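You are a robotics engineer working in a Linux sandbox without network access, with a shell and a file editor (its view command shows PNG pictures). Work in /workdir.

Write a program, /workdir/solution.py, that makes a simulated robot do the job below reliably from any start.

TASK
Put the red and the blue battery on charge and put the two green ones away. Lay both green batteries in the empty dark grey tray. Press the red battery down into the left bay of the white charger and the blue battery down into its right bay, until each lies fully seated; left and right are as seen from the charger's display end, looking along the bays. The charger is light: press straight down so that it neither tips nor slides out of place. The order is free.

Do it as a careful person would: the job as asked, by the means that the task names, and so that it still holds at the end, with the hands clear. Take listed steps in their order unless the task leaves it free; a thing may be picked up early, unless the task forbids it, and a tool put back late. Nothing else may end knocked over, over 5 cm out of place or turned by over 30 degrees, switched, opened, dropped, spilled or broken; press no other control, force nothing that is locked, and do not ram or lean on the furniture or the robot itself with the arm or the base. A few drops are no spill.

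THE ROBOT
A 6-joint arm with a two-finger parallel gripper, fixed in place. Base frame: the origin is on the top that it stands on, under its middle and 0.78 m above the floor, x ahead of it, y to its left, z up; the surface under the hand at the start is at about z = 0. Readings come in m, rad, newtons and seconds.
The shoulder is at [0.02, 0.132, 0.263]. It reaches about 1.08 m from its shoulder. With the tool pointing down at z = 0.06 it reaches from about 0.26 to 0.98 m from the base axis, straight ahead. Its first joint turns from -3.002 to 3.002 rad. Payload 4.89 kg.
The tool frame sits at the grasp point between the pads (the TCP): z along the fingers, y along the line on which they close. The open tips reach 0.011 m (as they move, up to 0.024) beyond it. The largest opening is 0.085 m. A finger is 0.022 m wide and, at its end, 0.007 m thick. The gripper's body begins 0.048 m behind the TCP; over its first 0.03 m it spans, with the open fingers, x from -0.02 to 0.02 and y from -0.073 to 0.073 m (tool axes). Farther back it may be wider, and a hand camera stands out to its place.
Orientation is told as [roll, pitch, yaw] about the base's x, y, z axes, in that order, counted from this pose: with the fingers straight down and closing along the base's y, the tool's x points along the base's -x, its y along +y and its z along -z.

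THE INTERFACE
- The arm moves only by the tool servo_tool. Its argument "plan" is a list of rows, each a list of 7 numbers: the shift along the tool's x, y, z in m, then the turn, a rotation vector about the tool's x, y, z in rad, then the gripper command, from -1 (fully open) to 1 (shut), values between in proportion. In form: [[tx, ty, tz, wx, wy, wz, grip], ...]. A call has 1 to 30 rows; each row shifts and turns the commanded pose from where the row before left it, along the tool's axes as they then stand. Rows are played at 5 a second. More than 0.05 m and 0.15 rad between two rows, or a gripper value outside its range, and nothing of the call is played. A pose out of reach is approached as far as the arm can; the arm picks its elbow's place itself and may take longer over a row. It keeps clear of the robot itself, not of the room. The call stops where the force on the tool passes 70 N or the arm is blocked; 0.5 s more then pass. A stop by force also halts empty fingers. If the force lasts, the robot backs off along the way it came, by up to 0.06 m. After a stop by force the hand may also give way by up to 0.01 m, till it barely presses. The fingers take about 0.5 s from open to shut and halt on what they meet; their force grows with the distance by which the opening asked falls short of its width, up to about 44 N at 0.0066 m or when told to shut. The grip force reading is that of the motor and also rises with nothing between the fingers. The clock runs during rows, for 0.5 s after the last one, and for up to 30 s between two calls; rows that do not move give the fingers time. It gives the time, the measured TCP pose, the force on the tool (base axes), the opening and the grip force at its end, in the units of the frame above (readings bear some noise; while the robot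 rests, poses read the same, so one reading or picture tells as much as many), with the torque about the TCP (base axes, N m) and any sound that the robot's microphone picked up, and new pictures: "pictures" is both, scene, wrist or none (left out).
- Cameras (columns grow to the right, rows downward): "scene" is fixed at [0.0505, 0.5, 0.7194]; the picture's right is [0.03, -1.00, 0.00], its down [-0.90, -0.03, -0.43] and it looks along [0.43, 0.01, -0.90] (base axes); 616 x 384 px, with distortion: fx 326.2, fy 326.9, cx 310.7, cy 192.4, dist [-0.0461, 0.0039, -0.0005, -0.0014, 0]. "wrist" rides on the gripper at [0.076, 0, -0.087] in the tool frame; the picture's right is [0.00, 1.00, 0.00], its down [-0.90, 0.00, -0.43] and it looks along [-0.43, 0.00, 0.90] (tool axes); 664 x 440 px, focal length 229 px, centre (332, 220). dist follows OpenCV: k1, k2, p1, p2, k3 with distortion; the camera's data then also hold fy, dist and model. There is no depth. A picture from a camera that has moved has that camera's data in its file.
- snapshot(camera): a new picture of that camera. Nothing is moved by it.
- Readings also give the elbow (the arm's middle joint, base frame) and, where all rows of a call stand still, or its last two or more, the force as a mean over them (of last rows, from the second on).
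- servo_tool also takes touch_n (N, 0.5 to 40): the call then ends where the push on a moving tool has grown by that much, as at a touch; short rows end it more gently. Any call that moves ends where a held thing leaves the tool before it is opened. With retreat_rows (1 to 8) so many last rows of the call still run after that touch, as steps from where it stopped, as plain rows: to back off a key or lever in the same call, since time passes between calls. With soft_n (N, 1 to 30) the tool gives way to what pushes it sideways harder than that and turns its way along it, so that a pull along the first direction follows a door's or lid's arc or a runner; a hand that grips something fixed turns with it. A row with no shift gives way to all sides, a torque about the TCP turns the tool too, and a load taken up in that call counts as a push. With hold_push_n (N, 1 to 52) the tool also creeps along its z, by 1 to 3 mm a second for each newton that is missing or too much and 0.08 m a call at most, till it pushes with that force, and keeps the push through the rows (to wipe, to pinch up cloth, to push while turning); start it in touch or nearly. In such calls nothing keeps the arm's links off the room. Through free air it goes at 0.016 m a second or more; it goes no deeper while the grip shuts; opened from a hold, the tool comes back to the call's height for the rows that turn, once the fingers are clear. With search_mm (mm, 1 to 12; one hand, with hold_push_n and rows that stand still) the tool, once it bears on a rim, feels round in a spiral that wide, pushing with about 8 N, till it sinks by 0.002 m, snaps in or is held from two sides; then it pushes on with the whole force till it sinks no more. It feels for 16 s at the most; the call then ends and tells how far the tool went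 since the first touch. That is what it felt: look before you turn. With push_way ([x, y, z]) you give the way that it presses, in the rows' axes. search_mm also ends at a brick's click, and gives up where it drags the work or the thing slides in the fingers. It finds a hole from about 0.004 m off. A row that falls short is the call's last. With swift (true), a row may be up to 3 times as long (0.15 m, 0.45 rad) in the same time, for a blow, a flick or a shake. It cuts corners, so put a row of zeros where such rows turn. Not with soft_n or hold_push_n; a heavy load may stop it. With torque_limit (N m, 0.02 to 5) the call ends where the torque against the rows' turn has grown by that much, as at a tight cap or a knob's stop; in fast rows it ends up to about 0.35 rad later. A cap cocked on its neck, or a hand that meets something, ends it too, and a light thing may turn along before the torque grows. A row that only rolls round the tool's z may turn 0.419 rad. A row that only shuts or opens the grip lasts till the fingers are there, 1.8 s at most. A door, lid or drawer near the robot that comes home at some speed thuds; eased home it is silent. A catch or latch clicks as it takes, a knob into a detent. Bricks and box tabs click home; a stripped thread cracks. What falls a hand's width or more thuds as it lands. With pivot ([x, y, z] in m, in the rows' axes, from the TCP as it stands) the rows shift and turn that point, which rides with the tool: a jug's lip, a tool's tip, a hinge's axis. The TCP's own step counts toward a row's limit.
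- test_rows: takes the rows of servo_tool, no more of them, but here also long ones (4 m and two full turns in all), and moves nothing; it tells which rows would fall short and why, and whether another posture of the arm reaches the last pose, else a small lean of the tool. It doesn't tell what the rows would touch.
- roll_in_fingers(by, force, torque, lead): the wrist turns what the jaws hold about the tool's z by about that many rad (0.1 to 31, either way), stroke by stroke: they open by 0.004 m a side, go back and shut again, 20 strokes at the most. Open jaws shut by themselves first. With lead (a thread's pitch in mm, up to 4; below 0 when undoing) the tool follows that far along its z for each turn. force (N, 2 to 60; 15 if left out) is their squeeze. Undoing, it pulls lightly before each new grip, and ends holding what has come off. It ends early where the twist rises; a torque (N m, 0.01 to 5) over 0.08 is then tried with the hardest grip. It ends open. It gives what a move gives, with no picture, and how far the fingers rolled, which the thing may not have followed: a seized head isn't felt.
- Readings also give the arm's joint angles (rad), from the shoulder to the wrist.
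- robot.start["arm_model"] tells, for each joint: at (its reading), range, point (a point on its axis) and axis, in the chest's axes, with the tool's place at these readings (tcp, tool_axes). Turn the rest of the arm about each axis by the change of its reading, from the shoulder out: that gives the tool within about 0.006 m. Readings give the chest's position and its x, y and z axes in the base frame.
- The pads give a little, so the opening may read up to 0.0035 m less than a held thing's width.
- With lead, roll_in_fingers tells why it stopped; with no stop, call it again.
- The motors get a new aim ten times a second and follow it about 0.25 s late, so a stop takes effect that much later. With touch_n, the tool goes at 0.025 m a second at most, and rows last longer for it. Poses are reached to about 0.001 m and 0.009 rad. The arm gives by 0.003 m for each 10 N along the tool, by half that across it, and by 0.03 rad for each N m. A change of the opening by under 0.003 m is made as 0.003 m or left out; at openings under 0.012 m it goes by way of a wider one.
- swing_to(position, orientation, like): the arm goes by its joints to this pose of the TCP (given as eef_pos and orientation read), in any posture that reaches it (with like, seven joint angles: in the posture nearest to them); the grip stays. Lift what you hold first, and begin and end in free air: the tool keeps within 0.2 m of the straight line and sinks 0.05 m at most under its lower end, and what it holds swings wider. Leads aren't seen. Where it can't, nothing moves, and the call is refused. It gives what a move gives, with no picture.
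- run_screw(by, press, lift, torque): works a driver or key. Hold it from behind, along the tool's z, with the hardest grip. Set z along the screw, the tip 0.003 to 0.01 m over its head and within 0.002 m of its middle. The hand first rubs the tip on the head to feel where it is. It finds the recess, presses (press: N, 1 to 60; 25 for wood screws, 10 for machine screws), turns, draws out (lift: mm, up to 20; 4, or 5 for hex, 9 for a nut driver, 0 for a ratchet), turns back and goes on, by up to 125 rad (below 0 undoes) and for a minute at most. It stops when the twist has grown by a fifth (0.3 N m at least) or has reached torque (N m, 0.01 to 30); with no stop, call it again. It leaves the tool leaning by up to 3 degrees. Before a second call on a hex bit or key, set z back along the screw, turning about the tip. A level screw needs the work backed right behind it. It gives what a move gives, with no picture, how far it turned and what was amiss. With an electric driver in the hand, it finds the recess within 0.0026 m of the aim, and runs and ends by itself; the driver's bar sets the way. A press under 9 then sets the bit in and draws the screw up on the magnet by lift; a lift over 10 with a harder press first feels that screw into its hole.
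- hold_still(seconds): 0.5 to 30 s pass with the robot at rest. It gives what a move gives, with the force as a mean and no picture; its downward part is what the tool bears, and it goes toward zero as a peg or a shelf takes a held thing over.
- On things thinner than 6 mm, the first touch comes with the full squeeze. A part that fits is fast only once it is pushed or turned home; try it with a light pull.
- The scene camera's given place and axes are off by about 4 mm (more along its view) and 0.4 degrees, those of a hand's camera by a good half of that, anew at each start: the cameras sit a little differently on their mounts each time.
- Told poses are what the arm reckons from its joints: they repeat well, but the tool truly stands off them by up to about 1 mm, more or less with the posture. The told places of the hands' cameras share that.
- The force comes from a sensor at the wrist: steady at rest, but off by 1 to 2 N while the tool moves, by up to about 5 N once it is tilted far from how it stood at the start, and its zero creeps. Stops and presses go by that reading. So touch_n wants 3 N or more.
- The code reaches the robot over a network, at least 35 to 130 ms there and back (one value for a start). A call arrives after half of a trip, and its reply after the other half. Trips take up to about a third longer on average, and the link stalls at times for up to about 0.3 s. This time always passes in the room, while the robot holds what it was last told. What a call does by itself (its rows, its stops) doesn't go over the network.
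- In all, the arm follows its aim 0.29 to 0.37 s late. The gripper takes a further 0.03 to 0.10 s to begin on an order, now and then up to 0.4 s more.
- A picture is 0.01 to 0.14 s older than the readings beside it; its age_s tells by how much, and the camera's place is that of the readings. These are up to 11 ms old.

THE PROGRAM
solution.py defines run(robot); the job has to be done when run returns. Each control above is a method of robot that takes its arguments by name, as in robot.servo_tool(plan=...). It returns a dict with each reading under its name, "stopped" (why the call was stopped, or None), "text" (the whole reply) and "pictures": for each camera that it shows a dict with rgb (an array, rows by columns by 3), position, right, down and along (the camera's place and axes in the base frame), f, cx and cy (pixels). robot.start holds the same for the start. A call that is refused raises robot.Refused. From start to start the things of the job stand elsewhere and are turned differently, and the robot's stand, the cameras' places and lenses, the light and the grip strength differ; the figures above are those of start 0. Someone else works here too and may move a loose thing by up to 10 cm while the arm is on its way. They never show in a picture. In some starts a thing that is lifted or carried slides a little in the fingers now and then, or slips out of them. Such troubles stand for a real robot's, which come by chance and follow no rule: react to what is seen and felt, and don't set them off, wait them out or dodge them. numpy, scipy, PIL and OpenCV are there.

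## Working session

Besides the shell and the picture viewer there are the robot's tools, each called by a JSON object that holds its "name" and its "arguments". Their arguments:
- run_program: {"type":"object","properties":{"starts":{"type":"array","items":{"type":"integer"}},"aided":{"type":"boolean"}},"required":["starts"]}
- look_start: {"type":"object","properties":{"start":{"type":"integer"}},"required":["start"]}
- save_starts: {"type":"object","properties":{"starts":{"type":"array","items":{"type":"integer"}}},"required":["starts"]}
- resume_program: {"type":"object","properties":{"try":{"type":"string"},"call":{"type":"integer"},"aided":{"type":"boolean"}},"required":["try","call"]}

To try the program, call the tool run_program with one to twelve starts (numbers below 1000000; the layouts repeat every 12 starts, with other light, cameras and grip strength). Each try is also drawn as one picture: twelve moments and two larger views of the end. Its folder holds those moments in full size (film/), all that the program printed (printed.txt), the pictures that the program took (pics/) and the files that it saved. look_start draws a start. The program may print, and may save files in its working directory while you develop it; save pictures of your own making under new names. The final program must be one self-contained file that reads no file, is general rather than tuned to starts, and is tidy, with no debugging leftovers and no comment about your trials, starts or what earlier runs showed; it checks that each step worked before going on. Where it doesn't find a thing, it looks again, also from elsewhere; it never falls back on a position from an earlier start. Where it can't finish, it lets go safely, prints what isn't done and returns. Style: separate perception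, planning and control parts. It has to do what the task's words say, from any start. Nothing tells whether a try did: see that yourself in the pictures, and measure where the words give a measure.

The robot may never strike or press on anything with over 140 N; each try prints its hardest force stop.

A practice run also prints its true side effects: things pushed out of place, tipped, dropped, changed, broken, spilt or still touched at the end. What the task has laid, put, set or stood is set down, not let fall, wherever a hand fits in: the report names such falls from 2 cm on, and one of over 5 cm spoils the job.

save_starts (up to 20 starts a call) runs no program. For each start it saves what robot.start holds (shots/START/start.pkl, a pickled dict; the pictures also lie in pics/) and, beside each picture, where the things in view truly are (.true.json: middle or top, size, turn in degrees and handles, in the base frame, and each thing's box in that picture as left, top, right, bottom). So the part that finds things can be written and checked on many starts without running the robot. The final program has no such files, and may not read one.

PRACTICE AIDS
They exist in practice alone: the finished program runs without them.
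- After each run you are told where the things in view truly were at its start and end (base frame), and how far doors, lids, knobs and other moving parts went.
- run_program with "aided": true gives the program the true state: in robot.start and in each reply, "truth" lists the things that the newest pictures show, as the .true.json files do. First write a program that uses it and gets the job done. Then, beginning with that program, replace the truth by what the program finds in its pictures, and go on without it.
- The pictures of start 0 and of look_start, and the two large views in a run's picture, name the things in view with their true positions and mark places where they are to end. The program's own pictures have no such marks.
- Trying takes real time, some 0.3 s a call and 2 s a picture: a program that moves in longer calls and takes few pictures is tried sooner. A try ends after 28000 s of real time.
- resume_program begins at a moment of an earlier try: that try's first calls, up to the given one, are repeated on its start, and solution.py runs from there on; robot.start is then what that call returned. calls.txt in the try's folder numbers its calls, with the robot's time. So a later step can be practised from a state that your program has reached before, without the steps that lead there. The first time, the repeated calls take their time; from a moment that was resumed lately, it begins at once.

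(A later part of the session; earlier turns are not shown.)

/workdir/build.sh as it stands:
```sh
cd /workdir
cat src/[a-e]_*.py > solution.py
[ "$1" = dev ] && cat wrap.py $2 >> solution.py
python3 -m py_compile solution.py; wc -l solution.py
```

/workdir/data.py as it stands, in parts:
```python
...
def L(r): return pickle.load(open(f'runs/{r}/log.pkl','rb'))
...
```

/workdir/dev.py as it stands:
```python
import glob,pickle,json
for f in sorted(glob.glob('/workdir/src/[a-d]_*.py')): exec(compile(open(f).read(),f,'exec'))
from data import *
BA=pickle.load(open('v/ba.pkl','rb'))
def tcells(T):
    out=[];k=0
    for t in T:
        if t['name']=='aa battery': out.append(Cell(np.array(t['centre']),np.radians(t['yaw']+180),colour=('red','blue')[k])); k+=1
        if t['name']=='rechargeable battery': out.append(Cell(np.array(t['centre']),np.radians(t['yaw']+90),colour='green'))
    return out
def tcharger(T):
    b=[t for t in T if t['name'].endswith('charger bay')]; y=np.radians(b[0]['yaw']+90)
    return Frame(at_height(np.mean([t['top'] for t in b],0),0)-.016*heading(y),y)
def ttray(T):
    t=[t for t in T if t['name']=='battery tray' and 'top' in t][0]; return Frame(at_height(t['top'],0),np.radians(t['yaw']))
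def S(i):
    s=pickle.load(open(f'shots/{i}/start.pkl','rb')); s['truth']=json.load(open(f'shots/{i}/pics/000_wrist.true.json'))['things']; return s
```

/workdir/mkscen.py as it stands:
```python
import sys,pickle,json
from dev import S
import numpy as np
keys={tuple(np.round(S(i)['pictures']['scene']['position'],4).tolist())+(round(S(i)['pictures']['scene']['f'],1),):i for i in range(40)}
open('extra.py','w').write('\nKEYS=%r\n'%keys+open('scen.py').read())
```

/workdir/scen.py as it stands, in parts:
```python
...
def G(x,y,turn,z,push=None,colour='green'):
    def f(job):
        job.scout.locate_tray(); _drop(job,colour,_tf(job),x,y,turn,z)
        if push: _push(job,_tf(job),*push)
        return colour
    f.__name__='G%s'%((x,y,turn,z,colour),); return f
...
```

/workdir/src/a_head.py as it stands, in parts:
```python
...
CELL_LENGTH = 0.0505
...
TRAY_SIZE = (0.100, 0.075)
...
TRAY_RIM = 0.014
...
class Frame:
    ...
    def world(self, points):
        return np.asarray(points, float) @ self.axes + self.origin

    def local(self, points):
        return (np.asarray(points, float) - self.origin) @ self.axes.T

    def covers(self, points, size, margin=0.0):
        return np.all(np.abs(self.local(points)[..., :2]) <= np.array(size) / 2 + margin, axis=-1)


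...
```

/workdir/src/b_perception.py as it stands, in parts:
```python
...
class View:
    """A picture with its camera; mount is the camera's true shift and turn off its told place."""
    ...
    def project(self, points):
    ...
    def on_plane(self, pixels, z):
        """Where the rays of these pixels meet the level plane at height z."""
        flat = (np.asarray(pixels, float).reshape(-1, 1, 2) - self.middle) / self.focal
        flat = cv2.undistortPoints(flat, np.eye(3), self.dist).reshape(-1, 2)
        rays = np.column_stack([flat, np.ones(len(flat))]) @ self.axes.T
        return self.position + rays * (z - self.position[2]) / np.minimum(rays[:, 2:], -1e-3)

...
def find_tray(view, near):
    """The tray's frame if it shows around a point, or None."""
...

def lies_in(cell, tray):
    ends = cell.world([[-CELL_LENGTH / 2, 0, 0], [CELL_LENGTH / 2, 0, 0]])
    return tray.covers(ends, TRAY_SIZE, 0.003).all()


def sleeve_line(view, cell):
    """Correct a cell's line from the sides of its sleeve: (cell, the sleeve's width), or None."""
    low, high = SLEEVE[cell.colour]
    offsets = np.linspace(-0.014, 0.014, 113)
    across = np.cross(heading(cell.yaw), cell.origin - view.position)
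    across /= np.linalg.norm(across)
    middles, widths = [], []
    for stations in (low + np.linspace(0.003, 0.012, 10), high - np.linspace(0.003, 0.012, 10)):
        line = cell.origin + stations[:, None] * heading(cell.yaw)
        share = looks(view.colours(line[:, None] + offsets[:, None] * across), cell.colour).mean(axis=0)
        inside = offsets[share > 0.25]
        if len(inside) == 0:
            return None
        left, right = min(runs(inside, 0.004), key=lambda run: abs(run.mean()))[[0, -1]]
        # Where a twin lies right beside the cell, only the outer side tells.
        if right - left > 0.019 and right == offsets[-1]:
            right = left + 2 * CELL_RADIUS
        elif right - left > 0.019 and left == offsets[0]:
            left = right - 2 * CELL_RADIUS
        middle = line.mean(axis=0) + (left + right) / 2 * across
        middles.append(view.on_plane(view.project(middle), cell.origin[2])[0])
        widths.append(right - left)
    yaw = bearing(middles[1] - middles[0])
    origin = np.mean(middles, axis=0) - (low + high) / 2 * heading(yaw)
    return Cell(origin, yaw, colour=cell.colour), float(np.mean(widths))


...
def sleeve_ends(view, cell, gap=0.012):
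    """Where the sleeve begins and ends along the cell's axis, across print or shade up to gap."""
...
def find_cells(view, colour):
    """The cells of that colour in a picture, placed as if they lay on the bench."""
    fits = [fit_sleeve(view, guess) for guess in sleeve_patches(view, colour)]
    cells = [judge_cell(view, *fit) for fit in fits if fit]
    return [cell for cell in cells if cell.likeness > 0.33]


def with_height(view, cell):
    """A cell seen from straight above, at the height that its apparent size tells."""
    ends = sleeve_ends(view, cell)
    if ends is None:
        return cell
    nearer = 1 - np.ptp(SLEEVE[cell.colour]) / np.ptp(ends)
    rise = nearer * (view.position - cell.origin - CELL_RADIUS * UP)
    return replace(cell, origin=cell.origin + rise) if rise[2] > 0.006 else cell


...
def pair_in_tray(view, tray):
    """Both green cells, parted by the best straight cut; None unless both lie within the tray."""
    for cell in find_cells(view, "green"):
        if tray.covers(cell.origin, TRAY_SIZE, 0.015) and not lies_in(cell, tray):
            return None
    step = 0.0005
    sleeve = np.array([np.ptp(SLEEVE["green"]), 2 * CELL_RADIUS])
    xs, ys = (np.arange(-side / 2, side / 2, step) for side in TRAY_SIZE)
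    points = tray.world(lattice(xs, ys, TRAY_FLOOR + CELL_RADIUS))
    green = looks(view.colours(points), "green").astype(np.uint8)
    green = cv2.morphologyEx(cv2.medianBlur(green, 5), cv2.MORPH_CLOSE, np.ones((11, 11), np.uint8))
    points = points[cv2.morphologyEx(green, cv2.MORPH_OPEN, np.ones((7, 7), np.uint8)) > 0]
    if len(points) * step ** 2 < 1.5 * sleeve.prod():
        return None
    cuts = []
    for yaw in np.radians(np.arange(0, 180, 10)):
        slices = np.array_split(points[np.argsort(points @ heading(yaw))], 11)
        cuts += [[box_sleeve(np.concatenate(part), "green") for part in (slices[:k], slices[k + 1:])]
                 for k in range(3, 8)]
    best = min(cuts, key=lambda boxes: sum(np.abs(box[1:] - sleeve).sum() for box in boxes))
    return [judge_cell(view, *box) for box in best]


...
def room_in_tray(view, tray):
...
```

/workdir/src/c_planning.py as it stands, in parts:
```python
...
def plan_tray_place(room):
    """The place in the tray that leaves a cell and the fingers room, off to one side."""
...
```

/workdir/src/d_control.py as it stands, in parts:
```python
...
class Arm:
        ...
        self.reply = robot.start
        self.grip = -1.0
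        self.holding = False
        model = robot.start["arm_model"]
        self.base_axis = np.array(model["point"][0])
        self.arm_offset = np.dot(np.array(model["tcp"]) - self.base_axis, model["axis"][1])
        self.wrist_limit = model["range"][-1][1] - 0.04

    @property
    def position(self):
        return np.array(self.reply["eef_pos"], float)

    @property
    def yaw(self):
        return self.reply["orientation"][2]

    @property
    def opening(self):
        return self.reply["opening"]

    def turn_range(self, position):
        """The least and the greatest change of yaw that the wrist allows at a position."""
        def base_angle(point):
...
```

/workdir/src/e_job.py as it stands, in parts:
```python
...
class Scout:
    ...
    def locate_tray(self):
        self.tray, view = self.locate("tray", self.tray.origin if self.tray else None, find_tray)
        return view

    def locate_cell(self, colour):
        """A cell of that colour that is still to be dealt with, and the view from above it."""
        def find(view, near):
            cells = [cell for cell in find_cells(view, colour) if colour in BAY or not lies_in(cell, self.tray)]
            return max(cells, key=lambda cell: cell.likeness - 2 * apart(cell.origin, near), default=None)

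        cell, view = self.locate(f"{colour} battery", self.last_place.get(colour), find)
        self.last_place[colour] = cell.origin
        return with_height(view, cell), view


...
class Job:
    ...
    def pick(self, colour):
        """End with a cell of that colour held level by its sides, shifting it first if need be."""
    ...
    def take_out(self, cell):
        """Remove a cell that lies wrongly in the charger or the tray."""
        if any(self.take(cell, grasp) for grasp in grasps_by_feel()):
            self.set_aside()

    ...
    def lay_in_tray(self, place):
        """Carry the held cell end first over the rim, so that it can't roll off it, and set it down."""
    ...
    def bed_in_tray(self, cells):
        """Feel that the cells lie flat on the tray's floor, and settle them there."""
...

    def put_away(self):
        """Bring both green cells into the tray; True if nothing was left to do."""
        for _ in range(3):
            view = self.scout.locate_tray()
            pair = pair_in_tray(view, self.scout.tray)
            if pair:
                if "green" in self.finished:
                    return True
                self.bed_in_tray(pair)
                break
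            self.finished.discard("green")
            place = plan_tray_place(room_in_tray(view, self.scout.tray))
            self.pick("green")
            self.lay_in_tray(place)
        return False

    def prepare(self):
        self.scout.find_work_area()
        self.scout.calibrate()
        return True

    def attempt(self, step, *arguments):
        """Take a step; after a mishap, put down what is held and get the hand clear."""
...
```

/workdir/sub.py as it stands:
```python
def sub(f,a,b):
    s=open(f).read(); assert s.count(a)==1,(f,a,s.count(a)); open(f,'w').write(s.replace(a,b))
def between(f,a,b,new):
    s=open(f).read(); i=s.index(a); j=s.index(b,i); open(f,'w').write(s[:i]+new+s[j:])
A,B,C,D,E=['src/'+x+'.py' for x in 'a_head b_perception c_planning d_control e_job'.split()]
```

View /workdir/v/sc2.png

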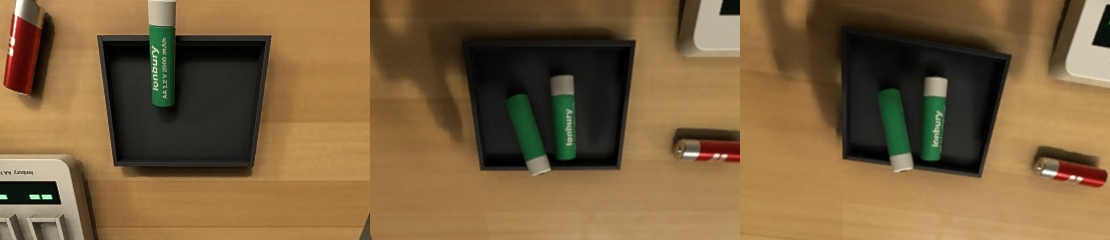

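```bash
cd /workdir && python3 - <<'EOF'
from sub import *
sub(B,'''None unless both lie within the tray."""
    for cell in find_cells(view, "green"):
        if tray.covers(cell.origin, TRAY_SIZE, 0.015) and not lies_in(cell, tray):
            return None
''','''None if too little green shows in the tray."""
''')
between(B,'def lies_in','def sleeve_line','''def lies_in(cell, tray):
    return tray.covers(cell.axis, TRAY_SIZE, 0.003).all()


def leans_on(cell, tray):
    return tray.covers(cell.axis, TRAY_SIZE, -0.003).any() and not lies_in(cell, tray)


''')
sub(A,'''    @property
    def on_bench''','''    @property
    def axis(self):
        """Points on the line from end to end."""
        return self.world(np.outer(np.linspace(-0.5, 0.5, 11), [CELL_LENGTH, 0, 0]))

    @property
    def on_bench''')
between(B,'def with_height','    ends = sleeve_ends(view, cell)\n','''def with_height(view, cell, tray):
    """A cell seen from above, at the height that the tray's rim or its apparent size tells."""
    if tray and leans_on(cell, tray):
        return replace(cell, origin=view.on_plane(view.project(cell.origin), TRAY_RIM + 0.002)[0])
''')
sub(E,'with_height(view, cell), view','with_height(view, cell, self.tray), view')
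between(E,'    def put_away','    def prepare','''    def put_away(self):
        """Bring both green cells into the tray; True if nothing was left to do."""
        for _ in range(4):
            view = self.scout.locate_tray()
            tray = self.scout.tray
            leaning = [cell for cell in find_cells(view, "green") if leans_on(cell, tray)]
            pair = None if leaning else pair_in_tray(view, tray)
            if pair and "green" in self.finished:
                return True
            self.finished.discard("green")
            if leaning:
                self.take_out(with_height(view, leaning[0], tray))
            elif pair:
                self.bed_in_tray(pair)
                break
            else:
                place = plan_tray_place(room_in_tray(view, tray))
                self.pick("green")
                self.lay_in_tray(place)
        return False

''')
EOF
cat > q.py <<'EOF'
from dev import *
log=L('019_start7'); m=log[0][1]['mount']; n=0
for k,(t,l) in enumerate(log):
    if l['time_s']>181 and l.get('pictures') and n<9:
        v=View(l['pictures']['wrist'],m,l['opening']); n+=1
        if t.endswith('tray'): tray=find_tray(v,v.position)
        print(k,t,l['eef_pos'][2],bool(pair_in_tray(v,tray)),[(round(c.likeness,2),lies_in(c,tray),(tray.local(c.axis[[0,-1]])[:,:2]*1000).round().tolist()) for c in find_cells(v,'green')])
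EOF
python3 q.py;  python3 mkscen.py && sh build.sh dev extra.py
```

```text
129 put_away/locate_tray 0.0898 True [(np.float64(0.5), np.False_, [[22.0, -8.0], [7.0, 41.0]]), (np.float64(0.51), np.True_, [[-13.0, 31.0], [-8.0, -19.0]])]
130 put_away/locate_tray 0.0898 True [(np.float64(0.5), np.True_, [[22.0, -8.0], [7.0, 40.0]]), (np.float64(0.52), np.True_, [[-12.0, 31.0], [-8.0, -19.0]])]
133 put_away/pick/locate_cell 0.0903 True [(np.float64(0.5), np.True_, [[22.0, -9.0], [7.0, 40.0]]), (np.float64(0.52), np.True_, [[-12.0, 31.0], [-10.0, -20.0]])]
136 put_away/pick/locate_cell 0.1902 True [(np.float64(0.5), np.False_, [[25.0, -8.0], [15.0, 42.0]]), (np.float64(0.5), np.True_, [[-9.0, 32.0], [-5.0, -18.0]])]
139 put_away/pick/locate_cell 0.0897 True [(np.float64(0.5), np.True_, [[19.0, -9.0], [7.0, 40.0]]), (np.float64(0.52), np.True_, [[-13.0, 31.0], [-9.0, -20.0]])]
142 put_away/pick/locate_cell 0.1905 True [(np.float64(0.5), np.True_, [[-10.0, 30.0], [-5.0, -20.0]]), (np.float64(0.5), np.True_, [[25.0, -13.0], [19.0, 38.0]])]
145 put_away/pick/locate_cell 0.1912 True [(np.float64(0.49), np.True_, [[23.0, -10.0], [10.0, 38.0]]), (np.float64(0.52), np.True_, [[-12.0, 32.0], [-8.0, -19.0]])]
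148 put_away/pick/locate_cell 0.1896 True [(np.float64(0.56), np.True_, [[-12.0, 33.0], [-8.0, -17.0]])]
151 put_away/pick/locate_cell 0.1897 False []
1295 solution.py
```

```bash
cd /workdir && python3 - <<'EOF'
s=open('scen.py').read()
s=s[:s.index('SCEN={')]+'''
SCEN={
 1:[G(-.036,0,0,.056),G(-.042,0.02,0,.05),G(-.046,0.02,180,.045),G(-.052,0.0,0,.04),G(-.039,0.02,180,.045)],
 7:[G(-.028,0.02,0,.056),G(-.036,-0.02,180,.056),G(-.02,0.,180,.056),G(-.032,0.02,20,.056),G(-.045,-0.02,0,.042),G(-.018,0.02,0,.05)],
}
'''
open('scen.py','w').write(s)
EOF
python3 mkscen.py && sh build.sh dev extra.py
```

```text
1295 solution.py
```

{"name": "run_program", "arguments": {"starts": [1,7], "aided": true}}

```text
start 1: the program ran to its end; ended at 880 s after 629 calls; force stops 0; side effects: none; picture: runs/020_start1/film.png
truly, at the start (base frame, m): rechargeable battery middle [0.542, 0.574, 0.007], turned -138.0 degrees; battery tray top [0.732, 0.47, 0.003], turned -135.0 degrees; rechargeable battery middle [0.473, 0.514, 0.007], turned 76.0 degrees; aa battery middle [0.64, 0.425, 0.007], turned -71.0 degrees; left charger bay top [0.731, 0.327, 0.02], turned -135.0 degrees; aa battery middle [0.545, 0.337, 0.007], turned -25.0 degrees; right charger bay top [0.706, 0.301, 0.02], turned -135.0 degrees; tape rewind key middle [0.42, 0.181, 0.053], slid to -0.0 (shut 0.0, open 0.003); tape play key middle [0.399, 0.16, 0.053], slid to -0.0 (shut 0.0, open 0.003); cassette lid middle [0.449, 0.088, 0.052], turned to 0.0 degrees (shut 0.0, open 95.0); tape stop key middle [0.378, 0.139, 0.053], slid to -0.0 (shut 0.0, open 0.003); tape forward key middle [0.356, 0.117, 0.053], slid to -0.0 (shut 0.0, open 0.003); cassette recorder middle [0.46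, 0.078, 0.025], turned -135.0 degrees; demo cassette middle [0.491, 0.272, 0.005], turned -122.0 degrees; drums cassette middle [0.585, 0.243, 0.005], turned -144.0 degrees; choir cassette middle [0.596, 0.136, 0.005], turned -114.0 degrees
truly, at the end (base frame, m): rechargeable battery middle [0.752, 0.486, 0.01], turned 45.0 degrees; battery tray top [0.734, 0.471, 0.003], turned -135.0 degrees; rechargeable battery middle [0.716, 0.453, 0.01], turned 44.0 degrees; aa battery middle [0.64, 0.425, 0.007], turned -71.0 degrees; left charger bay top [0.731, 0.327, 0.02], turned -135.0 degrees; aa battery middle [0.545, 0.337, 0.007], turned -25.0 degrees; right charger bay top [0.706, 0.301, 0.02], turned -135.0 degrees; battery tray middle [0.734, 0.471, 0.007], turned -135.0 degrees; battery charger middle [0.707, 0.325, 0.014], turned -135.0 degrees; charger lead middle [0.917, 0.387, 0.003]; drums cassette middle [0.585, 0.243, 0.005], turned -144.0 degrees; demo cassette middle [0.491, 0.272, 0.005], turned -122.0 degrees; top pedestal drawer middle [0.61, 0.422, -0.277], slid to 0.0 (shut 0.0, open 0.455); choir cassette middle [0.596, 0.136, 0.005], turned -114.0 degrees; tape rewind key middle [0.42, 0.181, 0.053], slid to -0.0 (shut 0.0, open 0.003)
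truly, parts that move: tape rewind key slides from 0 (shut) to 3 (open) mm: -0 at the start, -0 to -0 on the way, -0 at the end; tape play key slides from 0 (shut) to 3 (open) mm: -0 at the start, -0 to -0 on the way, -0 at the end; cassette lid turns from 0 (shut) to 95 (open) degrees: 0 at the start, 0 to 0 on the way, 0 at the end; tape stop key slides from 0 (shut) to 3 (open) mm: -0 at the start, -0 to -0 on the way, -0 at the end; tape forward key slides from 0 (shut) to 3 (open) mm: -0 at the start, -0 to -0 on the way, -0 at the end; studio mains switch turns from -14 (shut) to 14 (open) degrees: 14 at the start, 14 to 14 on the way, 14 at the end; top pedestal drawer slides from 0 (shut) to 455 (open) mm: 0 at the start, 0 to 0 on the way, 0 at the end
0 G(-0.036, 0, 0, 0.056, 'green') r(-24,3,18;174) a(-33,-97,7;154) => True 1 t78-227 r(1,21,10;0) r(1,-24,10;-180) a(-33,-97,7;154)
1 G(-0.042, 0.02, 0, 0.05, 'green') r(-46,20,17;4) r(1,-24,10;-180) a(-33,-97,7;154) => True 1 t286-389 r(0,23,10;0) r(1,-24,10;179) a(-33,-97,7;154)
2 G(-0.046, 0.02, 180, 0.045, 'green') r(-53,22,16;174) r(0,-25,10;179) a(-33,-97,7;154) => True 1 t452-551 r(2,23,10;-180) r(0,-24,10;179) a(-33,-97,7;154)
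3 G(-0.052, 0.0, 0, 0.04, 'green') r(-54,1,15;5) r(0,-25,10;179) a(-33,-99,7;154) => True 1 t614-716 r(0,23,10;-1) r(0,-25,10;179) a(-33,-99,7;154)
4 G(-0.039, 0.02, 180, 0.045, 'green') r(-51,21,16;173) r(0,-25,10;179) a(-33,-99,7;154) => True 1 t778-880 r(2,24,10;-180) r(0,-25,10;179) a(-33,-99,7;154)

start 7: the program ran to its end; ended at 1165 s after 792 calls; force stops 0; side effects: none; picture: runs/020_start7/film.png
truly, at the start (base frame, m): rechargeable battery middle [0.079, 0.78, 0.007], turned 118.0 degrees; battery tray top [0.185, 0.85, 0.003], turned -90.0 degrees; rechargeable battery middle [0.018, 0.689, 0.007], turned 56.0 degrees; aa battery middle [0.159, 0.734, 0.007], turned -93.0 degrees; left charger bay top [0.286, 0.748, 0.02], turned -90.0 degrees; aa battery middle [0.135, 0.623, 0.007], turned -37.0 degrees; right charger bay top [0.286, 0.712, 0.02], turned -90.0 degrees; tape rewind key middle [0.169, 0.425, 0.053], slid to -0.0 (shut 0.0, open 0.003); tape play key middle [0.169, 0.395, 0.053], slid to -0.0 (shut 0.0, open 0.003); tape stop key middle [0.169, 0.365, 0.053], slid to -0.0 (shut 0.0, open 0.003); cassette lid middle [0.255, 0.38, 0.052], turned to 0.0 degrees (shut 0.0, open 95.0); tape forward key middle [0.169, 0.335, 0.053], slid to -0.0 (shut 0.0, open 0.003); cassette recorder middle [0.27, 0.38, 0.025], turned -90.0 degrees; demo cassette middle [0.155, 0.54, 0.005], turned -77.0 degrees; choir cassette middle [0.325, 0.518, 0.005], turned -69.0 degrees; drums cassette middle [0.242, 0.585, 0.005], turned -99.0 degrees
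truly, at the end (base frame, m): rechargeable battery middle [0.187, 0.832, 0.01], turned 89.0 degrees; battery tray top [0.187, 0.855, 0.003], turned -90.0 degrees; rechargeable battery middle [0.189, 0.876, 0.01], turned 89.0 degrees; aa battery middle [0.159, 0.734, 0.007], turned -93.0 degrees; left charger bay top [0.286, 0.748, 0.02], turned -90.0 degrees; aa battery middle [0.135, 0.623, 0.007], turned -37.0 degrees; right charger bay top [0.286, 0.712, 0.02], turned -90.0 degrees; battery tray middle [0.187, 0.855, 0.007], turned -90.0 degrees; studio mains switch middle [0.376, 0.91, 0.03], turned to 14.0 degrees (shut -14.0, open 14.0); battery charger middle [0.27, 0.73, 0.014], turned -90.0 degrees; charger lead middle [0.375, 0.922, 0.003]; drums cassette middle [0.242, 0.585, 0.005], turned -99.0 degrees; demo cassette middle [0.155, 0.54, 0.005], turned -77.0 degrees; choir cassette middle [0.325, 0.518, 0.005], turned -69.0 degrees; red memory stick middle [0.433, 0.501, 0.004], turned -82.0 degrees; tape rewind key middle [0.169, 0.425, 0.053], slid to -0.0 (shut 0.0, open 0.003)
truly, parts that move: tape rewind key slides from 0 (shut) to 3 (open) mm: -0 at the start, -0 to -0 on the way, -0 at the end; tape play key slides from 0 (shut) to 3 (open) mm: -0 at the start, -0 to -0 on the way, -0 at the end; tape stop key slides from 0 (shut) to 3 (open) mm: -0 at the start, -0 to -0 on the way, -0 at the end; cassette lid turns from 0 (shut) to 95 (open) degrees: 0 at the start, 0 to 0 on the way, 0 at the end; tape forward key slides from 0 (shut) to 3 (open) mm: -0 at the start, -0 to -0 on the way, -0 at the end; studio mains switch turns from -14 (shut) to 14 (open) degrees: 14 at the start, 14 to 14 on the way, 14 at the end
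0 G(-0.028, 0.02, 0, 0.056, 'green') r(-17,16,16;164) => True 1 t84-236 r(-2,-21,10;179) r(-1,23,10;179)
1 G(-0.036, -0.02, 180, 0.056, 'green') r(-2,-22,10;179) r(-51,-21,16;3) => True 1 t301-410 r(-1,-21,10;179) r(0,25,10;1)
2 G(-0.02, 0.0, 180, 0.056, 'green') r(-1,-22,10;179) r(-14,-0,16;-3) => True 2 t472-603 r(-1,-22,10;179) r(0,24,10;-1)
  setup: the battery slipped out of the fingers
3 G(-0.032, 0.02, 20, 0.056, 'green') r(-1,-22,10;179) r(-25,14,17;-158) => True 1 t689-800 r(-1,-22,10;179) r(1,23,10;179)
4 G(-0.045, -0.02, 0, 0.042, 'green') r(-1,-21,10;179) r(-47,-20,17;-173) => True 1 t863-972 r(0,-21,10;179) r(2,24,10;179)
5 G(-0.018, 0.02, 0, 0.05, 'green') r(-1,-21,10;179) r(-15,21,16;176) => True 2 t1035-1165 r(-1,-21,10;179) r(1,23,10;179)
```

```bash
cd /workdir && rm -f runs/01[6-9]_*/log.pkl runs/020_*/log.pkl; df -h . | tail -1; sh build.sh dev
```

```text
/dev/vda        252G  5.1G   77G   7% /
1212 solution.py
```

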